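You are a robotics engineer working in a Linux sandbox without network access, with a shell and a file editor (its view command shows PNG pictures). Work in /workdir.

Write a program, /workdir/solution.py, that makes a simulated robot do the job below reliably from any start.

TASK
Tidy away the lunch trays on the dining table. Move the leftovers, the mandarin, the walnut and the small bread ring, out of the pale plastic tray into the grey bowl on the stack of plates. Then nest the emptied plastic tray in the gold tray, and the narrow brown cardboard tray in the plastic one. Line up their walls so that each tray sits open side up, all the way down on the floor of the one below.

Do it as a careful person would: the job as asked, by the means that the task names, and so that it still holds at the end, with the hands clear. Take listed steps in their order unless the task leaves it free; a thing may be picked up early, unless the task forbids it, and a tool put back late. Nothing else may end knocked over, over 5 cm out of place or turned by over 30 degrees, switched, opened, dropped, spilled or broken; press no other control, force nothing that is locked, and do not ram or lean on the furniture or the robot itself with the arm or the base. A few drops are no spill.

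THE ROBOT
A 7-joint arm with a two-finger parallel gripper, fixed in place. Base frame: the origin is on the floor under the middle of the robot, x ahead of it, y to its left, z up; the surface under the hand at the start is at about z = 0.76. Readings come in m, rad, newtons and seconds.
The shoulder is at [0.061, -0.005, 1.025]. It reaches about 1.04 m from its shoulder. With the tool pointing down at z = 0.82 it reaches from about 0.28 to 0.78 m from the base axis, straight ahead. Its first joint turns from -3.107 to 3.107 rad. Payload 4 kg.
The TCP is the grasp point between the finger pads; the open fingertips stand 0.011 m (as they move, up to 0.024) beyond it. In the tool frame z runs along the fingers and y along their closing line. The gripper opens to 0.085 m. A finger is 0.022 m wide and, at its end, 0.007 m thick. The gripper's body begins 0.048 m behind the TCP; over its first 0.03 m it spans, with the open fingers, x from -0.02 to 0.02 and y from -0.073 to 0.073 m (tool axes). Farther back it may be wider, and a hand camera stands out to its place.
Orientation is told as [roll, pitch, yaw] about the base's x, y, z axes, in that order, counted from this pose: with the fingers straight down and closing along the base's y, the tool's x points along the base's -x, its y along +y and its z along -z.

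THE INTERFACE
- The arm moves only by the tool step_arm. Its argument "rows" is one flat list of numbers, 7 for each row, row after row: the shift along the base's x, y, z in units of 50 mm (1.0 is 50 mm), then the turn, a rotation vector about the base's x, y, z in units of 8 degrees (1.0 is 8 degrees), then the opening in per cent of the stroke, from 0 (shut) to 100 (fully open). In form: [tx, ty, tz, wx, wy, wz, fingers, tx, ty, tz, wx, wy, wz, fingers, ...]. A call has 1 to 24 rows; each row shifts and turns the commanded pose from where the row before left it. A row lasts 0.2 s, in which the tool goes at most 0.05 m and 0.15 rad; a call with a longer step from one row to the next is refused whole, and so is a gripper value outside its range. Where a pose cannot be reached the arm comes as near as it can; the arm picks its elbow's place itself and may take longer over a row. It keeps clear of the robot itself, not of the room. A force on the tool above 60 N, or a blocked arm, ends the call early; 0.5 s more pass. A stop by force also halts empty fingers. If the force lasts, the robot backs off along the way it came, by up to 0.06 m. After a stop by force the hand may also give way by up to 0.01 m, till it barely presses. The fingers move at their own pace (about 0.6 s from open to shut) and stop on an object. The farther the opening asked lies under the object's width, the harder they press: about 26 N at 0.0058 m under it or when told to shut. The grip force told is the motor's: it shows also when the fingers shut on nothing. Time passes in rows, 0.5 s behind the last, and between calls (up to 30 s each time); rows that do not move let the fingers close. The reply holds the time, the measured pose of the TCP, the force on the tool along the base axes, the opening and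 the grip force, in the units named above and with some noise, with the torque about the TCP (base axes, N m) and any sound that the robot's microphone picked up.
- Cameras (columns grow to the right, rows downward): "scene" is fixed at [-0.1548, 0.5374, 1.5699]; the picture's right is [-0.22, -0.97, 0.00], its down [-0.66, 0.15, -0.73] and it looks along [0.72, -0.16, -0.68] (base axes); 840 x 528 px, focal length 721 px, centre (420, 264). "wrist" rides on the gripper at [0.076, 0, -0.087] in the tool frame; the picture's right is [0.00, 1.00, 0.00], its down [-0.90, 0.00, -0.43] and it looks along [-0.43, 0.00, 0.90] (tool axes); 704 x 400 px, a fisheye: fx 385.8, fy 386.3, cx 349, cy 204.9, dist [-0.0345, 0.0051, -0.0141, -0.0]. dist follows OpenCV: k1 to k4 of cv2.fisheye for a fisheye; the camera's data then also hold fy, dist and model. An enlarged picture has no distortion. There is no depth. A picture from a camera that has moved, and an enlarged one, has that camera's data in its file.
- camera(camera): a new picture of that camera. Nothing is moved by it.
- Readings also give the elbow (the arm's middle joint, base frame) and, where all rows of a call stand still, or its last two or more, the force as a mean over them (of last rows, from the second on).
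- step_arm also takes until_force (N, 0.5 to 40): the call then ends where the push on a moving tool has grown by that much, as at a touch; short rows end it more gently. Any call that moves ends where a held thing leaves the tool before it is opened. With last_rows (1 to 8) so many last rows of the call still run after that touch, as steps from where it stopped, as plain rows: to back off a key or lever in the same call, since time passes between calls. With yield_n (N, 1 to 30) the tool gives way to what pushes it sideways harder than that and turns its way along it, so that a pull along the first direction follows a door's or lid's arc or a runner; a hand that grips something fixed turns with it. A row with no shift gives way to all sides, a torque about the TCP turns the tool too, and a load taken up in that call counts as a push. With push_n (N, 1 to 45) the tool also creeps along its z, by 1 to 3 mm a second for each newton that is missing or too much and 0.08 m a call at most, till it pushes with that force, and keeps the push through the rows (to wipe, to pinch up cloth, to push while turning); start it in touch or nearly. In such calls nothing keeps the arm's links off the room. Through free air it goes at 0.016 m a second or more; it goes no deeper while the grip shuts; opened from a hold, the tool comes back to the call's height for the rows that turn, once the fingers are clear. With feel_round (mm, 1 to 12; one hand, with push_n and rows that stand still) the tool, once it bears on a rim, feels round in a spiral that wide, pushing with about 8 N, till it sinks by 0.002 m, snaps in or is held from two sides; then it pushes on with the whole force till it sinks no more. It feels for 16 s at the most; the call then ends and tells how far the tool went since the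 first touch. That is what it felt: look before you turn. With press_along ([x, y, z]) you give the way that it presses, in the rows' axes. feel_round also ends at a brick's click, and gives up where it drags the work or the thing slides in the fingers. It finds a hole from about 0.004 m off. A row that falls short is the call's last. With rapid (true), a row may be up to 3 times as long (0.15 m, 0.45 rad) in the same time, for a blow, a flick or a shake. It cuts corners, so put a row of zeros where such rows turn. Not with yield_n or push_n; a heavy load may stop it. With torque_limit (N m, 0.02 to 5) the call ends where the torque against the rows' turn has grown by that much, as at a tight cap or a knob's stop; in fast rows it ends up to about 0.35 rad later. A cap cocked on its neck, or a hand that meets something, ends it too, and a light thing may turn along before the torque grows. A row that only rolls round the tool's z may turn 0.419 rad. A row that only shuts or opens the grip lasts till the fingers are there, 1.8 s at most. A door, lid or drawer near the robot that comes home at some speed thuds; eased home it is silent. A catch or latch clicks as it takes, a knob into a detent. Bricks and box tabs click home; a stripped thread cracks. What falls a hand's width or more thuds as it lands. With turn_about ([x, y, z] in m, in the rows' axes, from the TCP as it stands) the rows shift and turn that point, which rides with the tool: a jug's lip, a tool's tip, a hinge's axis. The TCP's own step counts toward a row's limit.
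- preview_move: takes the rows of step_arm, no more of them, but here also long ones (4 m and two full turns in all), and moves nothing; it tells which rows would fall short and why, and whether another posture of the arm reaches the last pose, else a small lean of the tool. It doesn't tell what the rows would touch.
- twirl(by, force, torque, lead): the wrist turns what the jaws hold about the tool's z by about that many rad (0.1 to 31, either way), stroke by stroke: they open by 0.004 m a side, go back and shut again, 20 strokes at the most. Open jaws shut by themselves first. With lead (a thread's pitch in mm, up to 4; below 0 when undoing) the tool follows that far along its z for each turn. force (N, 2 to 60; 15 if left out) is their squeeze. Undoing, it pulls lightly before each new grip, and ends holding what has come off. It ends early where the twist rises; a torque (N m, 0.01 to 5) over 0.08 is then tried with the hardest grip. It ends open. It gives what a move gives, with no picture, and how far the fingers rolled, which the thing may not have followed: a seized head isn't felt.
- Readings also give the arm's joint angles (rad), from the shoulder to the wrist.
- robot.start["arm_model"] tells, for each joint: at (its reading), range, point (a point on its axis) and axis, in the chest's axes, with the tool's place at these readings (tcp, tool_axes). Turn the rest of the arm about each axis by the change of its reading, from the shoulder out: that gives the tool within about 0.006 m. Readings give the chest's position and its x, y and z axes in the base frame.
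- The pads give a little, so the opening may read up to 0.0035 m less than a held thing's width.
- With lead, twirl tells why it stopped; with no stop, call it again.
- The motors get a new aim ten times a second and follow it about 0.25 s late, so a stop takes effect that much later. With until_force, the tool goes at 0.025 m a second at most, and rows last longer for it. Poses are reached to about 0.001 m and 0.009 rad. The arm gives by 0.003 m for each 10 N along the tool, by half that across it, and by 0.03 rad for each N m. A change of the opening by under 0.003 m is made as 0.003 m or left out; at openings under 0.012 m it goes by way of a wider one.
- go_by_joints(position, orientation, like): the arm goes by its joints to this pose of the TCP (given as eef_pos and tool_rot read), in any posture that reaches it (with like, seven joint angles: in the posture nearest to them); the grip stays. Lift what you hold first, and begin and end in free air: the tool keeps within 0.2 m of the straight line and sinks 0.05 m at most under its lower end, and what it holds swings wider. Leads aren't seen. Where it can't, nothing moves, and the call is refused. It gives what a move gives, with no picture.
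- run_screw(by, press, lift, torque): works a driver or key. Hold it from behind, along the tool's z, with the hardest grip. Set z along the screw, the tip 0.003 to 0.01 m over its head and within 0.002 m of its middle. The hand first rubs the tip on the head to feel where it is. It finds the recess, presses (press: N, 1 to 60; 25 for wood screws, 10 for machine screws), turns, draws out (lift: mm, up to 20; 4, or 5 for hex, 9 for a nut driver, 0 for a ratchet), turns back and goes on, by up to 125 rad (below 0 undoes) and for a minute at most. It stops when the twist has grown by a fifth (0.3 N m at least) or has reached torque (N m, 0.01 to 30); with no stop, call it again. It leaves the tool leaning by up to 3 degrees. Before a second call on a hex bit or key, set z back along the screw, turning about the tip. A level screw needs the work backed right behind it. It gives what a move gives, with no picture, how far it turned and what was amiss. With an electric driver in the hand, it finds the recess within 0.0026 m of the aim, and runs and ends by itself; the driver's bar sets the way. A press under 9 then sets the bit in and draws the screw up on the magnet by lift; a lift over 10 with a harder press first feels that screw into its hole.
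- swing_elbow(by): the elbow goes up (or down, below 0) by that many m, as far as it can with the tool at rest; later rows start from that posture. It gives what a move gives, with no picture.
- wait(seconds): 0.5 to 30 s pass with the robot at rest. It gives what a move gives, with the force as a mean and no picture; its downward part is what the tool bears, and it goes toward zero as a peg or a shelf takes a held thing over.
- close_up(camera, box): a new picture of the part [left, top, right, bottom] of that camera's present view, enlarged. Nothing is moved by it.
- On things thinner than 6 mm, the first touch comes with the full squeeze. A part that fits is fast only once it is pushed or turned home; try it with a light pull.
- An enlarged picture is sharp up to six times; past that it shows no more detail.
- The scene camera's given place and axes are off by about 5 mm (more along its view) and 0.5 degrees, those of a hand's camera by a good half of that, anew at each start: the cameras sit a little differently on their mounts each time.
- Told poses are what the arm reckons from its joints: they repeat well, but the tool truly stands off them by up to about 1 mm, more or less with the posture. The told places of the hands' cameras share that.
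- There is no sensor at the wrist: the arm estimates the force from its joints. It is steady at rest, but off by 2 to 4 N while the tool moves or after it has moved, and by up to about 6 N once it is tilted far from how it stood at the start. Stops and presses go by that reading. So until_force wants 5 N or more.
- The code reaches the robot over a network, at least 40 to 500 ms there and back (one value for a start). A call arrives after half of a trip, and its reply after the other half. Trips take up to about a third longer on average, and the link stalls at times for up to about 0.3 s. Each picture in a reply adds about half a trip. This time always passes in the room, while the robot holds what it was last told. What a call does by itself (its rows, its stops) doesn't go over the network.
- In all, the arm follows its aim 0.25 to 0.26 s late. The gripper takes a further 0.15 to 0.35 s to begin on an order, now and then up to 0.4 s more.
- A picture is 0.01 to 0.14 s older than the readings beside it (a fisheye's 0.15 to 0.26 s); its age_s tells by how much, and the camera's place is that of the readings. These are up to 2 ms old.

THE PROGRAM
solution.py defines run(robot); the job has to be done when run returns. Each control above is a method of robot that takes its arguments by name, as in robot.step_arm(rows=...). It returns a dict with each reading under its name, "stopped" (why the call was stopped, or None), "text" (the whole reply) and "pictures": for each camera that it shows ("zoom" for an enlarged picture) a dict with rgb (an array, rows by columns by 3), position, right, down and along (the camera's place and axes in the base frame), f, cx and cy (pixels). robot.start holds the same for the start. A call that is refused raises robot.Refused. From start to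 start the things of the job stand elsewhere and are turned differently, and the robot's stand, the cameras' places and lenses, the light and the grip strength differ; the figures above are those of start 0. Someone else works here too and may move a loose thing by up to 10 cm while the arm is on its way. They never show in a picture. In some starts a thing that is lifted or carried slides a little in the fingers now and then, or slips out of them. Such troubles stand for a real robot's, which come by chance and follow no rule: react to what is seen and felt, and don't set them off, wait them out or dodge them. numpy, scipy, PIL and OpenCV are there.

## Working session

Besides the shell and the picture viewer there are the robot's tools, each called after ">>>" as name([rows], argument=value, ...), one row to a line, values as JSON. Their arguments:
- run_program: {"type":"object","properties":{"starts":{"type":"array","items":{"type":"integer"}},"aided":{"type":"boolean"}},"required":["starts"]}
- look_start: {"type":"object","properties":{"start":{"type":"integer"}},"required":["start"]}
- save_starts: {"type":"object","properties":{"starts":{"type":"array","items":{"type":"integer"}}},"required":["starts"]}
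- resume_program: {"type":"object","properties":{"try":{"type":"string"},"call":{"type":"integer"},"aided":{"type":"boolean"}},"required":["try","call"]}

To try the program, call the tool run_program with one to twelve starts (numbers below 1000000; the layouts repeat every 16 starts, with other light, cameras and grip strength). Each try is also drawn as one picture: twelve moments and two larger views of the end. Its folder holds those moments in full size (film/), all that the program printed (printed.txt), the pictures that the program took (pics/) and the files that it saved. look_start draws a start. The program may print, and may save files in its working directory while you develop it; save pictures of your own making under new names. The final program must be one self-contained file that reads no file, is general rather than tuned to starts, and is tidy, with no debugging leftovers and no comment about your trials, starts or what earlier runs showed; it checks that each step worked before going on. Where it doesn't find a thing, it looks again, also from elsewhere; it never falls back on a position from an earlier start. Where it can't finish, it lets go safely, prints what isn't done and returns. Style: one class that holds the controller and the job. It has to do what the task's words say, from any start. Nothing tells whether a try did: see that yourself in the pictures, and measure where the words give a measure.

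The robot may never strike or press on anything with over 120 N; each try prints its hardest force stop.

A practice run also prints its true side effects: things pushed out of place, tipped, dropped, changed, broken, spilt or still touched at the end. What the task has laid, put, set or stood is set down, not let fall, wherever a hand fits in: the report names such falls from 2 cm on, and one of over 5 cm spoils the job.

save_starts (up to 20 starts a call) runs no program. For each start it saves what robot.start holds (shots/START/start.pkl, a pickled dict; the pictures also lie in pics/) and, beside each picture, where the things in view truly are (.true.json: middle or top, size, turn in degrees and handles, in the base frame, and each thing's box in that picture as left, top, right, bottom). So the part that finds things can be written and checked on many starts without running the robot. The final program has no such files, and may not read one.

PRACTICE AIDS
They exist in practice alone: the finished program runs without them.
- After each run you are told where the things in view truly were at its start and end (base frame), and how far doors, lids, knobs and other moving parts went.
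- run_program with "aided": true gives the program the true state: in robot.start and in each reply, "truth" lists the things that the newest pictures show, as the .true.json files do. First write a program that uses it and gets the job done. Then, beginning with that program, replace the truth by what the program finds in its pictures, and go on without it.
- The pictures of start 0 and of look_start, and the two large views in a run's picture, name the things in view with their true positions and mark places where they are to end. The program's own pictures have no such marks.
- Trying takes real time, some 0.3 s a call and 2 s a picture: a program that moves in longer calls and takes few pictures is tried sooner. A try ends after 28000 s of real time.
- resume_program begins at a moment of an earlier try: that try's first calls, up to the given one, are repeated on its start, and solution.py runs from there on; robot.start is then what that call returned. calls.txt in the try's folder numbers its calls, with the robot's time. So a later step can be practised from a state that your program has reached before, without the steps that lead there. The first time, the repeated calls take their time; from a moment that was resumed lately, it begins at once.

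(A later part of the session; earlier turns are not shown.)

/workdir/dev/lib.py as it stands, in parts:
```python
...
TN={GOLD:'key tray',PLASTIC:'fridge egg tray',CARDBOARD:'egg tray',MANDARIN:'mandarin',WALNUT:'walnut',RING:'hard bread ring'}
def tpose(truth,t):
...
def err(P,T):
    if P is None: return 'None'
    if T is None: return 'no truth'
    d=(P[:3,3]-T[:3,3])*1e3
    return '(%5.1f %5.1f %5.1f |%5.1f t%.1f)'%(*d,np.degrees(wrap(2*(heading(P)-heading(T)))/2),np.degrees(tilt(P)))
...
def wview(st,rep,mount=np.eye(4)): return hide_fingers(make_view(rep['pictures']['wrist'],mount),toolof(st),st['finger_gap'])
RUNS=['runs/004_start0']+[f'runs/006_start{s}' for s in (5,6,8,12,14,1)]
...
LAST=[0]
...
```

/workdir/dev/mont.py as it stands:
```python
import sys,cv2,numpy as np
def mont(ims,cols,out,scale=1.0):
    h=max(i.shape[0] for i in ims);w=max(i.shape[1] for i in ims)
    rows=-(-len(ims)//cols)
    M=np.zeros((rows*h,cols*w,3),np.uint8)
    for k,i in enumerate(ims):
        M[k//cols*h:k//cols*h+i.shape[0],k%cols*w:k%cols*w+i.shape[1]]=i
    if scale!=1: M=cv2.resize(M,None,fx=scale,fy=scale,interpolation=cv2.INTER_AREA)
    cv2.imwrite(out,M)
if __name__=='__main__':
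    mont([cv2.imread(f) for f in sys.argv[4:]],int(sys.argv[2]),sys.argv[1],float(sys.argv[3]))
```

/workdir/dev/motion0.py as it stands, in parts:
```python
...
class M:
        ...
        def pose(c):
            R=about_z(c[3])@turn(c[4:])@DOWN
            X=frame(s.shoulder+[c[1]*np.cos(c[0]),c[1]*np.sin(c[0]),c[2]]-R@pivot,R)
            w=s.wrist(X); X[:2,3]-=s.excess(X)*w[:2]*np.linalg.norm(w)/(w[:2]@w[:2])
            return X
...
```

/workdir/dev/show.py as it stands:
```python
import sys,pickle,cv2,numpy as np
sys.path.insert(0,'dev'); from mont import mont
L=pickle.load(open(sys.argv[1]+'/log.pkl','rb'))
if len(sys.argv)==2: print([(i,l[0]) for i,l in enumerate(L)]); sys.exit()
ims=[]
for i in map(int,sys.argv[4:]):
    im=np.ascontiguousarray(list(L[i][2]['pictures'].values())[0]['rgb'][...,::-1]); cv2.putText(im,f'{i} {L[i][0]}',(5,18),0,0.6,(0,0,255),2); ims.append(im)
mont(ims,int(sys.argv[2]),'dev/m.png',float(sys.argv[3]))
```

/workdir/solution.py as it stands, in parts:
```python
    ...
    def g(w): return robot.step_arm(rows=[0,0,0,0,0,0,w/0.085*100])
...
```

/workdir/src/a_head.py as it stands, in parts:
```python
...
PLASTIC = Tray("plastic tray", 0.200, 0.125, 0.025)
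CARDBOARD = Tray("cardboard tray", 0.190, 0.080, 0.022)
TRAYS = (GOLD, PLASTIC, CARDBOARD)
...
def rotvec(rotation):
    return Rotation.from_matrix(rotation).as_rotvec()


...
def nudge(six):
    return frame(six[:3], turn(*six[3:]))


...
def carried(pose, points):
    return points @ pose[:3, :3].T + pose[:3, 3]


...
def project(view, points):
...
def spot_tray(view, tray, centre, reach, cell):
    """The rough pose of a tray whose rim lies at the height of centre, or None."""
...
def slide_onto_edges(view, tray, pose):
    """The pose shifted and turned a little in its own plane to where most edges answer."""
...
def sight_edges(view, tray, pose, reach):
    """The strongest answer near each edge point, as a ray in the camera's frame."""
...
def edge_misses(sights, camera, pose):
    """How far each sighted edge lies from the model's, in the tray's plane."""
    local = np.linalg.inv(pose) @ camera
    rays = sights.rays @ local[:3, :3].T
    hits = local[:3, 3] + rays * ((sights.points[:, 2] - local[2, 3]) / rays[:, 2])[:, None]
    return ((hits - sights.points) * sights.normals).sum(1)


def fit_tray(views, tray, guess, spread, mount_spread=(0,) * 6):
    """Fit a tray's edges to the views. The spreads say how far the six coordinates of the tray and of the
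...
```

View /workdir/start0/pics/000_scene.png

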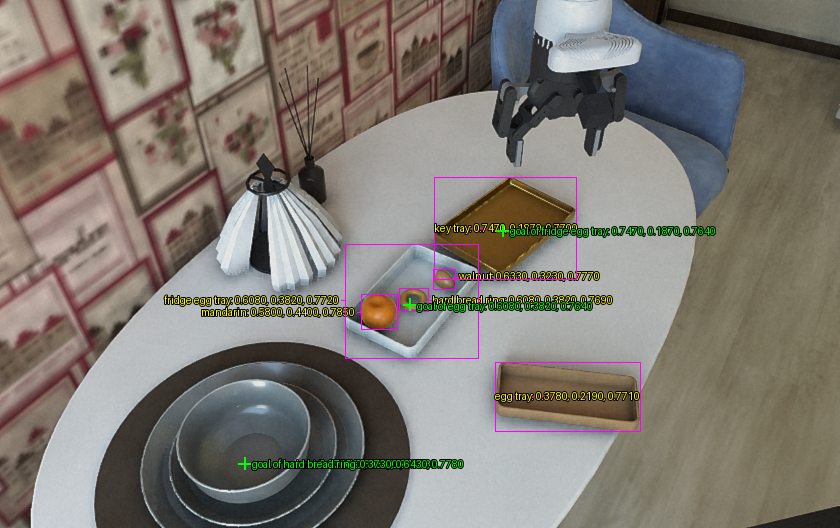

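```bash
cd /workdir; python3 dev/show.py runs/006_start5; cat > dev/t3.py <<'E'
from lib import *
rng=np.random.default_rng(0)
MOUNT={}
for run in RUNS[1:]:
    L=pickle.load(open(run+'/log.pkl','rb'))
    cal=[l for l in L if l[0]=='cal']
    T=tpose(cal[0][2]['truth'],CARDBOARD)
    views=[wview(l[1],l[2]) for l in cal]
    t0=time.time()
    P=spot_tray(views[0],CARDBOARD,T[:3,3]+[0.02,-0.02,0],0.25,0.002); sc=LAST[0]; t1=time.time()
    Q=slide_onto_edges(views[0],CARDBOARD,P); t2=time.time()
    F=fit_tray(views,CARDBOARD,Q,(0.02,0.02,0,0,0,0.1),(0.004,0.004,0.004,0.008,0.008,0.008)); t3=time.time()
    print(run,'spot',err(P,T),'%.2f'%sc,'slide',err(Q,T),'fit',err(F.pose,T),'sup %.2f %d'%(F.support,F.count),'mount',F.mount[:3,3]*1e3,rotvec(F.mount[:3,:3])*1e3,'t %.1f %.1f %.1f'%(t1-t0,t2-t1,t3-t2))
    MOUNT[run]=F.mount
    for name,st,rep in L:
        if 'wrist' not in rep['pictures']: continue
        for t in TRAYS:
            if name in('look '+TN[t],) or (name=='plastic' and t is PLASTIC) or name=='pre '+TN[t] or name=='done '+TN[t]:
                T=tpose(rep['truth'],t)
                if T is None: continue
                v=wview(st,rep,F.mount)
                P=spot_tray(v,t,T[:3,3]+[0.02,-0.02,0],0.25,0.002); sc=LAST[0]
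                if P is None: print('   ',name,'None %.2f'%sc); P=T@nudge([0.004,-0.004,0,0,0,0.03])
                Q=slide_onto_edges(v,t,P); G=fit_tray([v],t,Q,(0.02,0.02,0,0,0,0.1))
                print('    %-22s'%name,'spot',err(P,T),'%.2f'%sc,'slide',err(Q,T),'fit',err(G.pose,T),'sup %.2f %d'%(G.support,G.count))
pickle.dump(MOUNT,open('dev/mounts.pkl','wb'))
E
python3 dev/t3.py
```

```text
[(0, 'high'), (1, 'cal'), (2, 'cal'), (3, 'cal'), (4, 'plastic'), (5, 'bowl'), (6, 'hover mandarin'), (7, 'pre mandarin'), (8, 'at mandarin'), (9, 'shut mandarin'), (10, 'lift mandarin'), (11, 'scene'), (12, 'over mandarin'), (13, 'down mandarin'), (14, 'scene'), (15, 'after mandarin'), (16, 'scene'), (17, 'hover walnut'), (18, 'pre walnut'), (19, 'at walnut'), (20, 'shut walnut'), (21, 'lift walnut'), (22, 'scene'), (23, 'over walnut'), (24, 'down walnut'), (25, 'scene'), (26, 'after walnut'), (27, 'scene'), (28, 'hover hard bread ring'), (29, 'pre hard bread ring'), (30, 'at hard bread ring'), (31, 'shut hard bread ring'), (32, 'lift hard bread ring'), (33, 'scene'), (34, 'over hard bread ring'), (35, 'down hard bread ring'), (36, 'scene'), (37, 'after hard bread ring'), (38, 'scene'), (39, 'look key tray'), (40, 'look fridge egg tray'), (41, 'pre fridge egg tray'), (42, 'shut fridge egg tray'), (43, 'lift fridge egg tray'), (44, 'scene'), (45, 'over fridge egg tray'), (46, 'scene'), (47, 'low fridge egg tray'), (48, 'down fridge egg tray'), (49, 'scene'), (50, 'open fridge egg tray'), (51, 'done fridge egg tray'), (52, 'scene'), (53, 'look fridge egg tray'), (54, 'look egg tray'), (55, 'pre egg tray'), (56, 'shut egg tray'), (57, 'lift egg tray'), (58, 'scene'), (59, 'over egg tray'), (60, 'scene'), (61, 'low egg tray'), (62, 'in egg tray'), (63, 'push egg tray'), (64, 'scene'),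 (65, 'level egg tray'), (66, 'down egg tray'), (67, 'scene'), (68, 'open egg tray'), (69, 'done egg tray'), (70, 'scene')]
runs/006_start5 spot (  8.0  -2.0   0.0 |  1.0 t0.0) 0.93 slide (  3.1   1.1   0.0 |  0.0 t0.0) fit ( -0.1  -0.5   0.0 | -0.1 t0.0) sup 0.68 124 mount [ 0.07 -1.87 -1.6 ] [ 2.37 -5.88 -2.53] t 0.4 0.0 0.1
    plastic                spot ( -2.0   2.0   0.0 |  0.0 t0.0) 0.74 slide ( -1.3  -0.1   0.0 |  0.0 t0.0) fit ( -0.6   0.1   0.0 | -0.2 t0.0) sup 0.94 107
    look key tray          spot (  2.0  -4.0   0.0 |  0.0 t0.0) 0.77 slide (  0.9  -1.0   0.0 | -0.5 t0.0) fit (  1.0  -0.7   0.0 | -0.4 t0.0) sup 0.52 55
    look fridge egg tray   spot ( -2.0   0.0   0.0 |  0.0 t0.0) 0.77 slide ( -0.6   0.0   0.0 |  0.0 t0.0) fit ( -0.6  -0.2   0.0 | -0.1 t0.0) sup 0.74 90
    pre fridge egg tray    spot ( -2.0   0.0   0.0 |  0.0 t0.0) 0.54 slide ( -0.6   0.0   0.0 |  0.0 t0.0) fit (  0.3  -0.8   0.0 | -0.2 t0.0) sup 0.57 73
    done fridge egg tray   spot ( -2.0   0.0   0.0 |  0.0 t0.0) 0.69 slide ( -2.0   0.0   0.0 |  0.0 t0.0) fit ( -1.3   0.3   0.0 | -0.2 t0.0) sup 0.50 89
    look fridge egg tray   spot ( -2.0   0.0   0.0 |  0.0 t0.0) 0.74 slide ( -2.0   0.0   0.0 |  0.0 t0.0) fit ( -1.7   0.0   0.0 | -0.1 t0.0) sup 0.60 109
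    look egg tray          spot (  4.0  -6.0   0.0 |  1.0 t0.0) 0.89 slide ( -1.0  -0.7   0.0 |  0.0 t0.0) fit ( -1.3  -0.7   0.0 | -0.2 t0.0) sup 1.00 54
    pre egg tray           spot (  6.0  -6.0   0.0 | -2.0 t0.0) 0.70 slide (  0.4  -0.8   0.0 |  0.0 t0.0) fit (  0.2  -1.0   0.0 | -0.1 t0.0) sup 1.00 38
    done egg tray          spot (  6.0  -4.0   0.0 |  0.0 t0.0) 0.55 slide ( -1.4   0.3   0.0 |  0.0 t0.0) fit ( -1.2   0.4   0.0 |  0.0 t0.0) sup 0.57 48
runs/006_start6 spot (  6.0  -8.0   0.0 |  1.0 t0.0) 0.88 slide (  4.1  -3.4   0.0 |  0.0 t0.0) fit (  0.9   0.3   0.0 |  0.1 t0.0) sup 0.93 152 mount [-0.07 -2.63 -1.33] [ 4.16 -2.91 -1.31] t 0.4 0.0 0.1
    plastic                spot (  0.0   2.0   0.0 |  0.0 t0.0) 0.75 slide (  1.0   1.0   0.0 | -0.5 t0.0) fit (  0.8   2.6   0.0 | -0.0 t0.0) sup 0.48 86
    look key tray          spot (  0.0  -2.0   0.0 |  0.0 t0.0) 0.76 slide (  0.8  -0.2   0.0 | -0.5 t0.0) fit (  0.5  -0.1   0.0 | -0.3 t0.0) sup 1.00 67
    look fridge egg tray   spot (  0.0   2.0   0.0 |  0.0 t0.0) 0.76 slide (  0.0   1.0   0.0 |  0.0 t0.0) fit (  0.1   1.0   0.0 | -0.1 t0.0) sup 0.85 90
    pre fridge egg tray    spot (  0.0   0.0   0.0 |  0.0 t0.0) 0.52 slide (  1.0   1.0   0.0 |  0.0 t0.0) fit (  1.0   0.2   0.0 | -0.2 t0.0) sup 0.93 79
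    done fridge egg tray   spot (  0.0   0.0   0.0 |  0.0 t0.0) 0.78 slide (  0.4   0.9   0.0 |  0.0 t0.0) fit ( -0.4  -0.1   0.0 |  0.0 t0.0) sup 0.40 77
    look fridge egg tray   spot (  0.0   2.0   0.0 |  0.0 t0.0) 0.78 slide ( -0.4   1.1   0.0 |  0.0 t0.0) fit ( -0.0   1.1   0.0 |  0.0 t0.0) sup 0.50 85
    look egg tray          spot (  0.0  -6.0   0.0 |  1.0 t0.0) 0.84 slide (  0.8   1.0   0.0 |  0.0 t0.0) fit (  0.5   0.7   0.0 |  0.0 t0.0) sup 1.00 54
    pre egg tray           spot ( -2.0  -6.0   0.0 |  1.0 t0.0) 0.66 slide (  0.8   0.5   0.0 |  0.0 t0.0) fit (  0.7   0.6   0.0 |  0.1 t0.0) sup 0.88 38
    done egg tray          spot (  4.0   0.0   0.0 |  0.0 t0.0) 0.42 slide ( -0.1   0.7   0.0 |  0.0 t0.0) fit (  0.2   0.2   0.0 |  0.2 t0.0) sup 0.79 44
runs/006_start8 spot (  6.0  -6.0   0.0 | -1.0 t0.0) 0.90 slide ( -1.8  -1.5   0.0 |  0.0 t0.0) fit (  0.8  -0.5   0.0 |  0.2 t0.0) sup 0.82 138 mount [ 2.2  -0.61  4.3 ] [-3.72  0.12 -0.93] t 0.4 0.0 0.1
    plastic                spot ( -2.0   2.0   0.0 |  0.0 t0.0) 0.75 slide ( -1.3   1.3   0.0 |  0.0 t0.0) fit ( -1.3   1.6   0.0 | -0.1 t0.0) sup 0.56 114
    look key tray          spot (  4.0  -6.0   0.0 |  0.0 t0.0) 0.62 slide (  1.4  -1.0   0.0 |  0.0 t0.0) fit (  0.9  -1.1   0.0 | -0.2 t0.0) sup 0.88 55
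    look fridge egg tray   spot (  0.0   0.0   0.0 |  0.0 t0.0) 0.73 slide (  0.7  -0.7   0.0 | -0.5 t0.0) fit (  0.5  -0.7   0.0 | -0.3 t0.0) sup 0.90 92
    pre fridge egg tray    spot ( -2.0   0.0   0.0 |  0.0 t0.0) 0.48 slide ( -0.6   0.0   0.0 |  0.0 t0.0) fit ( -0.1  -0.0   0.0 | -0.3 t0.0) sup 0.86 76
    done fridge egg tray   spot (  0.0   0.0   0.0 |  0.0 t0.0) 0.64 slide (  0.0   0.0   0.0 | -0.5 t0.0) fit (  0.6  -0.5   0.0 | -0.3 t0.0) sup 0.60 88
    look fridge egg tray   spot (  0.0   0.0   0.0 |  0.0 t0.0) 0.65 slide (  1.3   0.6   0.0 | -0.5 t0.0) fit (  0.9   1.3   0.0 | -0.3 t0.0) sup 0.52 72
    look egg tray          spot (  4.0   0.0   0.0 | -1.0 t0.0) 0.90 slide (  0.9   0.6   0.0 |  0.0 t0.0) fit (  0.8   0.2   0.0 |  0.3 t0.0) sup 0.50 34
    pre egg tray           spot ( -4.0   8.0   0.0 | -1.0 t0.0) 0.62 slide ( -0.9  -0.7   0.0 |  0.0 t0.0) fit ( -0.2  -0.8   0.0 |  0.2 t0.0) sup 1.00 40
    done egg tray None 0.28
    done egg tray          spot ( -5.1  -2.5   0.0 |  1.7 t0.0) 0.28 slide ( -4.5 -14.2   0.0 |  0.2 t0.0) fit ( -4.4 -13.2   0.0 | -0.3 t0.0) sup 0.47 29
runs/006_start12 spot (  6.0   0.0   0.0 | -2.0 t0.0) 0.92 slide (  0.3   1.4   0.0 | -0.5 t0.0) fit ( -0.1   0.8   0.0 | -0.5 t0.0) sup 0.55 143 mount [ 4.02 -1.32 -3.42] [ -1.94 -11.62  -7.05] t 0.4 0.0 0.1
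    plastic                spot (  0.0   0.0   0.0 |  0.0 t0.0) 0.65 slide (  0.0   0.0   0.0 |  0.0 t0.0) fit (  0.2  -0.7   0.0 |  0.1 t0.0) sup 0.50 78
    look key tray          spot ( -2.0  -4.0   0.0 | -1.0 t0.0) 0.76 slide (  0.2   0.5   0.0 |  0.0 t0.0) fit ( -0.1   0.9   0.0 | -0.3 t0.0) sup 0.68 49
    look fridge egg tray   spot (  0.0   0.0   0.0 |  0.0 t0.0) 0.75 slide (  0.0   0.0   0.0 |  0.0 t0.0) fit ( -0.2   0.2   0.0 | -0.1 t0.0) sup 0.78 86
    pre fridge egg tray    spot ( -2.0   0.0   0.0 |  0.0 t0.0) 0.51 slide (  0.1   0.7   0.0 |  0.0 t0.0) fit (  0.4   0.3   0.0 | -0.1 t0.0) sup 0.77 64
    done fridge egg tray   spot (  0.0   0.0   0.0 | -1.0 t0.0) 0.79 slide (  0.0   0.0   0.0 |  0.0 t0.0) fit ( -0.8  -0.3   0.0 |  0.0 t0.0) sup 0.35 54
    look fridge egg tray   spot (  0.0   0.0   0.0 | -1.0 t0.0) 0.77 slide (  0.0   0.0   0.0 |  0.0 t0.0) fit ( -0.8  -0.1   0.0 |  0.2 t0.0) sup 0.50 68
    look egg tray          spot (  0.0  -4.0   0.0 |  1.0 t0.0) 0.92 slide ( -1.0   0.9   0.0 | -0.5 t0.0) fit ( -1.1   1.1   0.0 | -0.3 t0.0) sup 0.50 47
    pre egg tray           spot (  6.0  -2.0   0.0 | -2.0 t0.0) 0.69 slide ( -0.4   1.5   0.0 | -0.5 t0.0) fit ( -0.5   1.6   0.0 | -0.5 t0.0) sup 0.88 38
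    done egg tray          spot (-12.0  -4.0   0.0 | -4.0 t0.0) 0.40 slide (-10.8  -6.7   0.0 |  0.5 t0.0) fit (-10.4  -6.4   0.0 |  0.9 t0.0) sup 0.50 31
runs/006_start14 spot (  0.0  -2.0   0.0 |  0.0 t0.0) 0.96 slide ( -2.2   0.3   0.0 | -0.5 t0.0) fit ( -0.1   0.6   0.0 | -0.5 t0.0) sup 0.98 159 mount [-0.13  1.76  1.  ] [-0.42 -1.87 -0.7 ] t 0.4 0.0 0.1
    plastic                spot (  0.0   2.0   0.0 |  0.0 t0.0) 0.75 slide ( -1.0   1.0   0.0 |  0.0 t0.0) fit ( -0.4   1.1   0.0 |  0.0 t0.0) sup 0.94 109
    look key tray          spot ( -2.0  -2.0   0.0 |  0.0 t0.0) 0.77 slide (  0.1   0.3   0.0 |  0.0 t0.0) fit (  0.4   0.5   0.0 |  0.2 t0.0) sup 1.00 61
    look fridge egg tray   spot (  0.0   2.0   0.0 |  0.0 t0.0) 0.73 slide (  0.0   1.0   0.0 |  0.0 t0.0) fit ( -0.2   1.3   0.0 |  0.1 t0.0) sup 0.90 90
    pre fridge egg tray    spot (  0.0   0.0   0.0 |  0.0 t0.0) 0.50 slide (  0.0   1.0   0.0 |  0.0 t0.0) fit ( -0.2   0.1   0.0 | -0.3 t0.0) sup 0.71 74
    done fridge egg tray   spot (  0.0   0.0   0.0 | -0.0 t0.0) 0.70 slide (  0.4   0.9   0.0 | -0.0 t0.0) fit (  0.7   1.1   0.0 |  0.0 t0.0) sup 0.72 99
    look fridge egg tray   spot (  2.0   0.0   0.0 | -0.0 t0.0) 0.69 slide (  1.5   1.3   0.0 | -0.0 t0.0) fit (  1.3   1.0   0.0 | -0.0 t0.0) sup 0.74 111
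    look egg tray          spot (  0.0  -2.0   0.0 |  0.0 t0.0) 0.96 slide (  0.5   1.1   0.0 | -0.5 t0.0) fit (  0.3   1.0   0.0 | -0.5 t0.0) sup 1.00 54
    pre egg tray           spot (  0.0   0.0   0.0 |  0.0 t0.0) 0.52 slide (  0.0   0.0   0.0 | -0.5 t0.0) fit (  0.2   0.3   0.0 | -0.5 t0.0) sup 1.00 38
    done egg tray          spot ( -8.0   0.0   0.0 |  0.0 t0.0) 0.44 slide (  0.0   0.8   0.0 |  0.0 t0.0) fit ( -0.0   0.5   0.0 |  0.1 t0.0) sup 1.00 54
runs/006_start1 spot (  4.0  -4.0   0.0 |  0.0 t0.0) 0.87 slide (  1.1  -1.0   0.0 | -0.5 t0.0) fit (  0.4  -0.9   0.0 | -0.6 t0.0) sup 0.97 158 mount [ 0.58  0.99 -3.  ] [ 4.72 -0.99 -0.71] t 0.4 0.0 0.1
    plastic                spot (  0.0   0.0   0.0 |  0.0 t0.0) 0.70 slide ( -0.7  -0.7   0.0 |  0.0 t0.0) fit ( -0.2  -0.5   0.0 | -0.0 t0.0) sup 0.88 127
    look key tray          spot ( -6.0  -4.0   0.0 |  0.0 t0.0) 0.70 slide (  0.3  -0.5   0.0 |  0.5 t0.0) fit ( -0.2  -0.2   0.0 |  0.4 t0.0) sup 1.00 60
    look fridge egg tray   spot ( -2.0   0.0   0.0 |  0.0 t0.0) 0.70 slide ( -1.3  -0.7   0.0 |  0.0 t0.0) fit ( -0.8  -0.5   0.0 | -0.1 t0.0) sup 0.88 85
    pre fridge egg tray    spot (  0.0   0.0   0.0 |  0.0 t0.0) 0.41 slide (  0.0   0.0   0.0 | -0.5 t0.0) fit (  0.4  -0.2   0.0 | -0.2 t0.0) sup 0.67 57
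    done fridge egg tray   spot (  0.0   0.0   0.0 |  0.0 t0.0) 0.80 slide (  0.0   0.0   0.0 |  0.0 t0.0) fit (  0.1  -0.3   0.0 | -0.2 t0.0) sup 0.65 98
    look fridge egg tray   spot (  0.0   0.0   0.0 |  0.0 t0.0) 0.77 slide (  0.0   0.0   0.0 | -0.5 t0.0) fit ( -0.2  -0.1   0.0 | -0.5 t0.0) sup 0.47 77
    look egg tray          spot (  0.0  -4.0   0.0 |  0.0 t0.0) 0.84 slide ( -0.3   0.5   0.0 | -0.5 t0.0) fit ( -0.0   0.5   0.0 | -0.6 t0.0) sup 1.00 54
    pre egg tray           spot (  2.0  -4.0   0.0 | -3.0 t0.0) 0.66 slide (  0.6  -1.3   0.0 | -0.5 t0.0) fit (  0.2  -1.0   0.0 | -0.5 t0.0) sup 1.00 38
    done egg tray          spot (  0.0  -2.0   0.0 |  0.0 t0.0) 0.42 slide (  5.9   7.3   0.0 | -2.5 t0.0) fit (  6.2   7.3   0.0 | -2.6 t0.0) sup 0.30 19
```

```bash
cd /workdir; cat >> dev/lib.py <<'E'
def overlay(v,t,P,name='',reach=0.002,scale=2):
    im=np.ascontiguousarray((np.clip(v.rgb*0.8,0,1)*255*(0.5+0.5*v.seen[...,None])).astype(np.uint8)[...,::-1]); im=cv2.resize(im,None,fx=scale,fy=scale,interpolation=cv2.INTER_CUBIC)
    s=sight_edges(v,t,P,reach); m=edge_misses(s,v.pose,P)
    for p,mi,w in zip(project(v,carried(P,s.points)),m,s.weight):
        cv2.circle(im,tuple(int(round((x+0.5)*scale-0.5)) for x in p),2,(0,200,0) if abs(mi)<0.0008 and w>0.2 else (0,0,255) if w>0.2 else (255,0,0),-1)
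    cv2.putText(im,name,(5,28),0,0.9,(0,0,255),2)
    return im
def per_edge(v,t,P,reach=0.003):
    s=sight_edges(v,t,P,reach); m=edge_misses(s,v.pose,P)*1e3; out=[]
    half=np.array([t.length,t.width,0])/2
    keys=np.round(np.c_[s.normals[:,:2],(np.abs(s.normals)@half-(s.points*s.normals).sum(1))*1e3,s.points[:,2]*1e3],1)
    eye=np.linalg.inv(P)[:3]@v.pose[:,3]
    for k in np.unique(keys,axis=0):
        i=(keys==k).all(1); g=i&(s.weight>0.2); n=np.array([*k[:2],0])
        slope=((s.points[i][0]-eye)@n)/(eye[2]-s.points[i][0,2])
        out.append((k,i.sum(),g.sum(),np.median(m[g]) if g.any() else np.nan,np.std(m[g]) if g.any() else np.nan,slope))
    return out
MOUNTS=pickle.load(open('dev/mounts.pkl','rb'))
def logs(runs=RUNS[1:]):
    for run in runs:
        for i,(name,st,rep) in enumerate(pickle.load(open(run+'/log.pkl','rb'))):
            if 'wrist' in rep['pictures']: yield run,i,name,st,rep
E
cat > dev/t4.py <<'E'
from lib import *
ims=[]
for run,i,name,st,rep in logs():
    if (run[-1]=='6' and name=='plastic') or (run[-2:] in('t8','12','t1') and name=='done egg tray'):
        v=wview(st,rep,MOUNTS[run]); t=PLASTIC if name=='plastic' else CARDBOARD
        T=tpose(rep['truth'],t); G=fit_tray([v],t,T,(0.02,0.02,0,0,0,0.1))
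        print(run,name,[o for o in rep['truth'] if o['name']==TN[t] and 'centre' in o])
        for e in per_edge(v,t,G.pose): print('   ',e[0],e[1],e[2],'%.2f %.2f slope %.2f'%e[3:])
        ims.append(overlay(v,t,G.pose,run+name))
mont(ims,2,'dev/m.png',0.7)
E
python3 dev/t4.py
```

```text
runs/006_start6 plastic [{'name': 'fridge egg tray', 'centre': [0.6, -0.16, 0.772], 'size': [0.125, 0.2, 0.025], 'yaw': 180.0, 'tilt': 0, 'foot_top_z': [0.76, 0.785]}]
    [-1.  -0.   0.3 -0.3] 12 11 0.25 0.16 slope 0.72
    [-1.  -0.   3.7 -0.3] 12 12 -0.00 0.26 slope 0.71
    [-0.  -1.   0.3 -0.3] 22 18 1.00 0.30 slope 0.44
    [-0.  -1.   3.7 -0.3] 22 22 0.50 0.17 slope 0.42
    [ 0.   1.   0.3 -0.3] 22 22 0.75 0.28 slope 0.05
    [ 0.   1.   3.7 -0.3] 22 22 0.13 0.18 slope 0.03
    [ 1.   0.   0.3 -0.3] 12 6 2.37 0.35 slope 0.05
    [ 1.   0.   3.7 -0.3] 12 12 2.12 1.91 slope 0.04
runs/006_start8 done egg tray [{'name': 'egg tray', 'centre': [0.785, 0.265, 0.796], 'size': [0.19, 0.08, 0.022], 'yaw': -109.0, 'tilt': 11, 'foot_top_z': [0.768, 0.825]}]
    [-1.  -0.   0.3 -0.3] 7 0 nan nan slope 0.97
    [-0.  -1.   0.3 -0.3] 20 19 -0.00 0.62 slope 0.04
    [ 0.   1.   0.3 -0.3] 20 9 0.00 1.47 slope 0.32
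    [  1.    0.    0.3 -21. ] 7 7 -0.00 0.16 slope -0.11
runs/006_start12 done egg tray [{'name': 'egg tray', 'centre': [0.473, 0.149, 0.797], 'size': [0.19, 0.08, 0.022], 'yaw': 28.0, 'tilt': 11, 'foot_top_z': [0.768, 0.826]}]
    [-1.  -0.   0.3 -0.3] 7 0 nan nan slope 0.77
    [-0.  -1.   0.3 -0.3] 20 20 0.00 0.17 slope 0.11
    [ 0.   1.   0.3 -0.3] 20 11 -0.25 1.66 slope 0.22
    [ 1.   0.   0.3 -0.3] 7 7 -0.00 0.42 slope 0.01
runs/006_start1 done egg tray [{'name': 'egg tray', 'centre': [0.568, 0.028, 0.801], 'size': [0.19, 0.08, 0.022], 'yaw': 63.0, 'tilt': 29, 'foot_top_z': [0.768, 0.835]}]
    [-1.  -0.   0.3 -0.3] 7 1 -2.50 0.00 slope 0.78
    [-0.  -1.   0.3 -0.3] 20 9 -1.25 0.99 slope 0.14
    [ 0.   1.   0.3 -0.3] 20 13 -0.00 0.96 slope 0.20
    [ 1.   0.   0.3 -0.3] 7 7 -0.00 0.35 slope 0.02
```

View /workdir/dev/m.png

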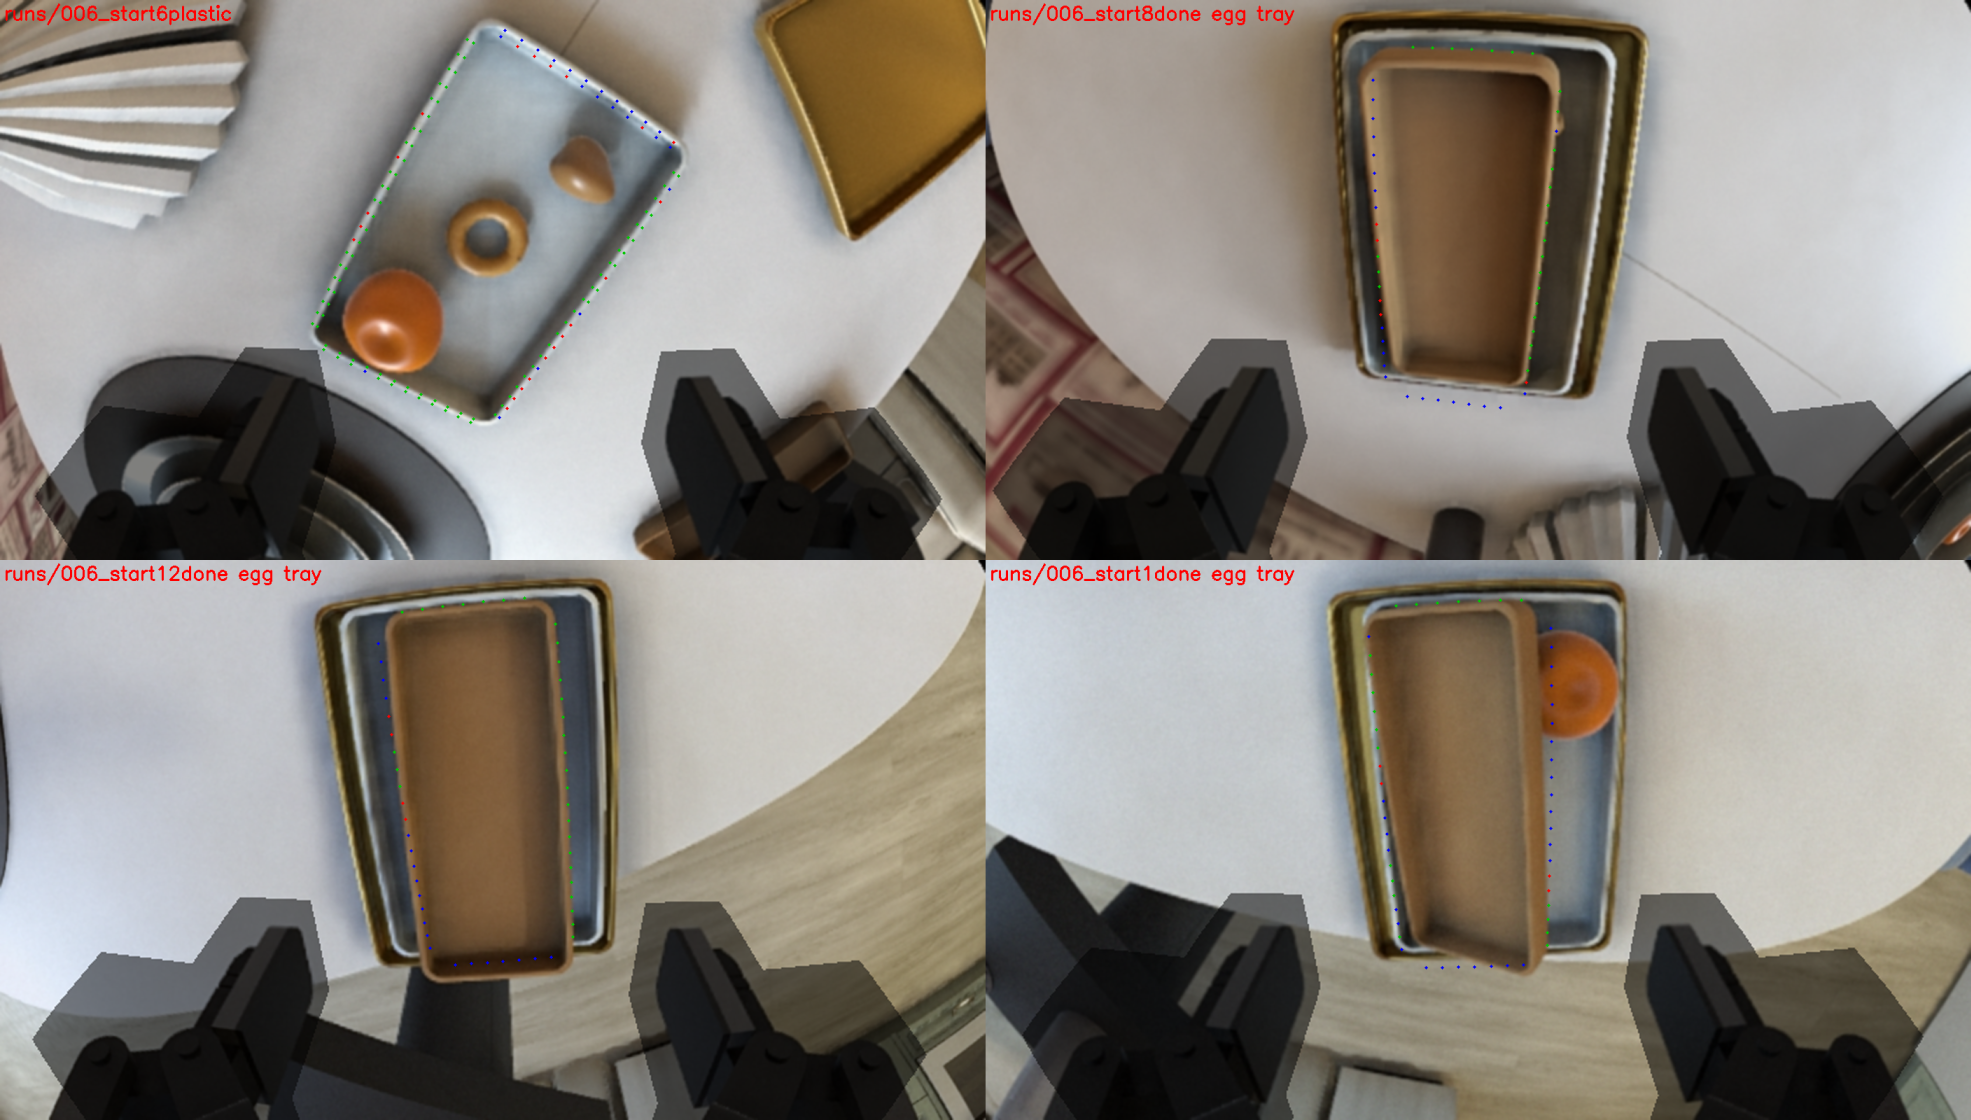

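```bash
cd /workdir; cat > dev/t5.py <<'E'
from lib import *
import collections
S=collections.defaultdict(list)
for run,i,name,st,rep in logs():
    for t in TRAYS:
        if name in('look '+TN[t],'pre '+TN[t]) or (name=='plastic' and t is PLASTIC) or (name=='cal' and t is CARDBOARD):
            v=wview(st,rep,MOUNTS[run]); T=tpose(rep['truth'],t)
            G=fit_tray([v],t,T,(0.02,0.02,0,0,0,0.1))
            E=per_edge(v,t,G.pose,0.0035)
            def pair(ax,ins):
                e=[x for x in E if abs(x[0][ax])==1 and x[0][2]==ins]
                return '%5.1f %5.1f'%(e[0][3],e[1][3])+(' *' if min(x[0][3] for x in e)<-1 else '  ') if len(e)==2 else '    -     -  '
            F=fit_tray([v],t,T,(0.02,0.02,0.01,0,0,0.1))
            print(run[-7:],'%-20s'%name,'h %.2f'%(v.pose[2,3]-T[2,3]),'outer ends',pair(0,0.3),'sides',pair(1,0.3),'| inner ends',pair(0,3.7),'sides',pair(1,3.7),err(F.pose,T),'%.2f %.2f'%(G.support,F.support))
E
python3 dev/t5.py
```

```text
_start5 cal                  h 0.26 outer ends  -0.0   0.3   sides  -0.3  -0.7 * | inner ends     -     -   sides     -     -   (  0.9   0.7  -3.0 | -0.2 t0.0) 0.60 0.50
_start5 cal                  h 0.21 outer ends  -0.0  -0.0   sides  -0.0  -0.0   | inner ends     -     -   sides     -     -   ( -0.2  -0.3  -0.1 | -0.1 t0.0) 1.00 1.00
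_start5 cal                  h 0.26 outer ends   0.2   0.2   sides  -0.0  -1.0 * | inner ends     -     -   sides     -     -   (  0.2  -0.7   0.4 | -0.1 t0.0) 0.53 0.50
_start5 plastic              h 0.26 outer ends  -0.0   0.7   sides     -     -   | inner ends  -0.0  -0.0   sides  -0.3   0.0   ( -0.6   0.1   0.0 | -0.2 t0.0) 0.94 0.90
_start5 look key tray        h 0.26 outer ends   0.9   0.0   sides   0.0   0.2   | inner ends     -     -   sides     -     -   (  0.8  -0.2   0.7 | -0.4 t0.0) 0.52 0.74
_start5 look fridge egg tray h 0.26 outer ends  -0.2  -0.0   sides     -     -   | inner ends   0.5  -1.5   sides   0.0  -0.0   ( -0.6  -0.2  -0.0 | -0.1 t0.0) 0.74 0.76
_start5 pre fridge egg tray  h 0.16 outer ends     -     -   sides  -0.0  -0.5   | inner ends   0.0   nan   sides  -0.5   0.0   (  0.4  -0.7  -0.4 | -0.2 t0.0) 0.57 0.64
_start5 look fridge egg tray h 0.26 outer ends   0.3   0.1   sides   0.3   0.5   | inner ends  -1.0  -2.5   sides  -0.2  -0.5   ( -1.8   0.3   0.6 | -0.1 t0.0) 0.60 0.56
_start5 look egg tray        h 0.26 outer ends  -0.0   0.0   sides  -0.3  -0.2 * | inner ends     -     -   sides     -     -   ( -1.1  -0.6  -1.2 | -0.2 t0.0) 1.00 0.71
_start5 pre egg tray         h 0.16 outer ends   0.0  -0.7 * sides  -0.0   0.0   | inner ends     -     -   sides     -     -   (  0.3  -0.9  -0.5 | -0.2 t0.0) 1.00 1.00
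_start6 cal                  h 0.26 outer ends   0.7   0.0   sides  -0.3  -0.2 * | inner ends     -     -   sides     -     -   (  1.5   0.6  -1.5 |  0.1 t0.0) 0.79 0.50
_start6 cal                  h 0.21 outer ends   0.5   0.3   sides  -0.0   0.0 * | inner ends     -     -   sides     -     -   (  1.1   0.4   0.6 |  0.0 t0.0) 0.92 0.97
_start6 cal                  h 0.26 outer ends   0.5   0.3   sides  -0.4  -0.1 * | inner ends     -     -   sides     -     -   (  1.1  -0.3   0.8 |  0.1 t0.0) 0.86 0.88
_start6 plastic              h 0.26 outer ends   0.2   2.9   sides   1.0   0.8   | inner ends  -0.0   2.1   sides   0.5   0.1   (  1.2   0.4   2.8 |  0.1 t0.0) 0.48 0.94
_start6 look key tray        h 0.26 outer ends   0.1   0.6   sides   0.0  -0.0 * | inner ends     -     -   sides     -     -   (  0.6  -0.3   0.6 | -0.2 t0.0) 1.00 1.00
_start6 look fridge egg tray h 0.26 outer ends  -0.0   0.5   sides     -     -   | inner ends   0.5  -0.5   sides   0.2   0.3   (  0.5   0.9   1.1 | -0.0 t0.0) 0.85 0.85
_start6 pre fridge egg tray  h 0.16 outer ends     -     -   sides   0.2  -0.0   | inner ends   0.0   nan   sides  -0.0   0.5   (  0.9   0.3   0.6 | -0.2 t0.0) 0.93 0.93
_start6 look fridge egg tray h 0.26 outer ends   0.3   1.7   sides   0.2   1.5   | inner ends  -0.9  -0.3   sides  -0.0   0.3   (  0.7   1.0   2.6 |  0.0 t0.0) 0.42 0.58
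_start6 look egg tray        h 0.26 outer ends   0.8  -0.0   sides  -0.0   0.1   | inner ends     -     -   sides     -     -   (  0.4   0.7   0.8 |  0.0 t0.0) 1.00 1.00
_start6 pre egg tray         h 0.16 outer ends   1.2   0.0 * sides   0.1   0.2   | inner ends     -     -   sides     -     -   (  0.8   0.6   1.0 | -0.1 t0.0) 0.88 1.00
_start8 cal                  h 0.25 outer ends  -0.0   1.0   sides   0.2   0.3   | inner ends     -     -   sides     -     -   (  0.8  -0.6   1.1 |  0.3 t0.0) 0.71 0.93
_start8 cal                  h 0.20 outer ends   0.0  -0.0   sides  -0.3  -0.7 * | inner ends     -     -   sides     -     -   ( -0.4  -1.2  -1.9 |  0.3 t0.0) 0.53 0.70
_start8 cal                  h 0.25 outer ends   0.0   0.2   sides   0.0   0.0   | inner ends     -     -   sides     -     -   (  1.0  -0.6   0.1 |  0.2 t0.0) 1.00 1.00
_start8 plastic              h 0.25 outer ends   0.3   1.5   sides   0.5   0.5   | inner ends   0.1  -3.3   sides   0.3   0.2   ( -0.3   1.2   1.6 | -0.1 t0.0) 0.56 0.96
_start8 look key tray        h 0.26 outer ends   0.5   0.5   sides   0.5   0.2   | inner ends     -     -   sides     -     -   (  1.0  -0.9   1.0 |  0.1 t0.0) 0.85 0.88
_start8 look fridge egg tray h 0.25 outer ends  -0.2  -0.3   sides     -     -   | inner ends   0.3   nan   sides   0.0  -0.0   (  0.5  -0.7   0.2 | -0.3 t0.0) 0.90 0.87
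_start8 pre fridge egg tray  h 0.15 outer ends     -     -   sides   0.0  -0.2   | inner ends   1.5  -0.0   sides  -0.2   0.0   ( -0.1   0.0  -0.5 | -0.2 t0.0) 0.86 0.86
_start8 look fridge egg tray h 0.24 outer ends     -     -   sides   0.0   1.5   | inner ends   0.3   1.0   sides   0.0  -2.5   (  0.8  -0.0   1.8 | -0.3 t0.0) 0.52 0.66
_start8 look egg tray        h 0.25 outer ends  -0.0  -0.0   sides  -0.7  -0.3 * | inner ends     -     -   sides     -     -   (  0.2   2.1  -3.0 |  0.3 t0.0) 0.50 0.50
_start8 pre egg tray         h 0.14 outer ends  -0.4   0.0 * sides  -0.0   0.0   | inner ends     -     -   sides     -     -   ( -0.2  -0.7  -0.3 |  0.2 t0.0) 1.00 1.00
start12 cal                  h 0.26 outer ends   1.8  -0.0   sides  -0.3  -0.2 * | inner ends     -     -   sides     -     -   ( -1.3   2.4  -0.7 | -0.4 t0.0) 0.50 0.50
start12 cal                  h 0.21 outer ends   1.1   0.0   sides   0.0   0.1 * | inner ends     -     -   sides     -     -   (  0.1   1.0   1.0 | -0.4 t0.0) 0.54 1.00
start12 cal                  h 0.26 outer ends   0.3   1.3   sides  -0.2  -0.2 * | inner ends     -     -   sides     -     -   ( -0.1   0.7  -0.3 | -0.5 t0.0) 0.50 0.50
start12 plastic              h 0.26 outer ends   2.3   0.2   sides     -     -   | inner ends   2.3  -0.0   sides   0.3   0.5   (  0.6   0.2   2.5 |  0.1 t0.0) 0.50 0.90
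start12 look key tray        h 0.26 outer ends   1.5   0.0   sides   0.7   0.3   | inner ends     -     -   sides     -     -   ( -0.4   1.0   1.7 | -0.1 t0.0) 0.68 1.00
start12 look fridge egg tray h 0.26 outer ends  -0.1  -0.9   sides     -     -   | inner ends  -0.1  -0.7   sides   0.0   0.2   (  0.0   0.2   0.7 | -0.2 t0.0) 0.78 0.66
start12 pre fridge egg tray  h 0.16 outer ends     -     -   sides   0.0  -1.3   | inner ends   0.0  -0.0   sides  -0.2  -0.5   (  0.6   0.3  -1.4 | -0.2 t0.0) 0.82 0.86
start12 look fridge egg tray h 0.26 outer ends   2.5   0.0   sides   1.0   1.6   | inner ends   1.3   0.0   sides   0.3   0.6   (  1.4   0.6   3.2 |  0.2 t0.0) 0.50 0.75
start12 look egg tray        h 0.26 outer ends   1.0   0.2   sides  -0.3  -0.2 * | inner ends     -     -   sides     -     -   ( -0.8   1.0   0.5 | -0.3 t0.0) 0.50 1.00
start12 pre egg tray         h 0.16 outer ends   2.0   0.0 * sides   0.3   0.2   | inner ends     -     -   sides     -     -   ( -0.6   1.5   1.4 | -0.3 t0.0) 0.88 1.00
start14 cal                  h 0.26 outer ends   0.2   0.3   sides   0.0  -0.0 * | inner ends     -     -   sides     -     -   ( -0.3   0.4   0.4 | -0.4 t0.0) 0.97 0.95
start14 cal                  h 0.21 outer ends   0.1   0.0   sides  -0.0   0.0 * | inner ends     -     -   sides     -     -   ( -0.2   0.6   0.1 | -0.5 t0.0) 1.00 1.00
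start14 cal                  h 0.26 outer ends   0.0   0.0   sides  -0.5  -0.3 * | inner ends     -     -   sides     -     -   ( -0.2   0.4  -0.8 | -0.5 t0.0) 0.95 1.00
start14 plastic              h 0.26 outer ends   0.0   0.5   sides     -     -   | inner ends   0.3   0.0   sides   0.0   0.2   ( -0.1   1.1   0.8 | -0.0 t0.0) 0.94 0.94
start14 look key tray        h 0.26 outer ends   0.0  -0.2   sides  -0.0   0.0   | inner ends     -     -   sides     -     -   (  0.4   0.5  -0.2 |  0.2 t0.0) 1.00 1.00
start14 look fridge egg tray h 0.26 outer ends  -0.3  -0.0   sides     -     -   | inner ends   0.2  -0.9   sides  -0.0  -0.0   ( -0.2   1.3  -0.1 |  0.1 t0.0) 0.90 0.90
start14 pre fridge egg tray  h 0.16 outer ends     -     -   sides   0.3  -0.0   | inner ends  -0.0   nan   sides   0.0   0.5   ( -0.3   0.0   0.7 | -0.2 t0.0) 0.71 0.71
start14 look fridge egg tray h 0.26 outer ends   0.8  -0.0   sides   0.0   1.7   | inner ends  -0.5  -0.0   sides   0.0  -0.0   (  1.8   0.4   1.0 |  0.1 t0.0) 0.73 0.70
start14 look egg tray        h 0.26 outer ends   0.0  -0.0   sides   0.0  -0.0   | inner ends     -     -   sides     -     -   (  0.3   1.0   0.3 | -0.6 t0.0) 1.00 1.00
start14 pre egg tray         h 0.16 outer ends  -0.2  -0.0 * sides   0.2   0.3   | inner ends     -     -   sides     -     -   (  0.2   0.1   0.9 | -0.6 t0.0) 1.00 0.88
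_start1 cal                  h 0.26 outer ends  -0.0  -0.0   sides  -0.0   0.0 * | inner ends     -     -   sides     -     -   (  0.4  -0.9   0.1 | -0.5 t0.0) 1.00 1.00
_start1 cal                  h 0.21 outer ends   0.3   0.3   sides   0.0   0.0 * | inner ends     -     -   sides     -     -   (  0.4  -0.8   0.3 | -0.7 t0.0) 1.00 1.00
_start1 cal                  h 0.26 outer ends   0.0  -0.0   sides  -0.5  -0.2 * | inner ends     -     -   sides     -     -   ( -0.0  -0.8  -1.1 | -0.3 t0.0) 0.97 1.00
_start1 plastic              h 0.26 outer ends   0.5   0.5   sides   0.3   0.5   | inner ends   0.4   0.0   sides   0.0  -0.1   ( -0.0  -0.5   0.7 | -0.1 t0.0) 0.88 0.90
_start1 look key tray        h 0.26 outer ends  -0.0  -0.2   sides   0.2   0.0   | inner ends     -     -   sides     -     -   ( -0.2  -0.2   0.2 |  0.4 t0.0) 1.00 1.00
_start1 look fridge egg tray h 0.26 outer ends   0.3   0.7   sides     -     -   | inner ends   0.0   0.7   sides   0.3   0.5   ( -0.4  -0.2   1.3 | -0.1 t0.0) 0.88 0.91
_start1 pre fridge egg tray  h 0.16 outer ends     -     -   sides   0.3   0.5   | inner ends  -0.0   0.0   sides  -0.2   1.5   (  0.3  -0.1   2.1 | -0.2 t0.0) 0.67 0.80
_start1 look fridge egg tray h 0.26 outer ends   1.5   0.1   sides   1.5   1.0   | inner ends  -0.0   0.0   sides   0.2   0.3   (  0.8   1.1   2.1 | -0.4 t0.0) 0.47 0.69
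_start1 look egg tray        h 0.26 outer ends   0.0  -0.0   sides  -0.0   0.0 * | inner ends     -     -   sides     -     -   ( -0.0   0.5   0.0 | -0.6 t0.0) 1.00 1.00
_start1 pre egg tray         h 0.16 outer ends   0.0  -0.0 * sides   0.2   0.2   | inner ends     -     -   sides     -     -   (  0.3  -0.8   0.8 | -0.4 t0.0) 1.00 1.00
```

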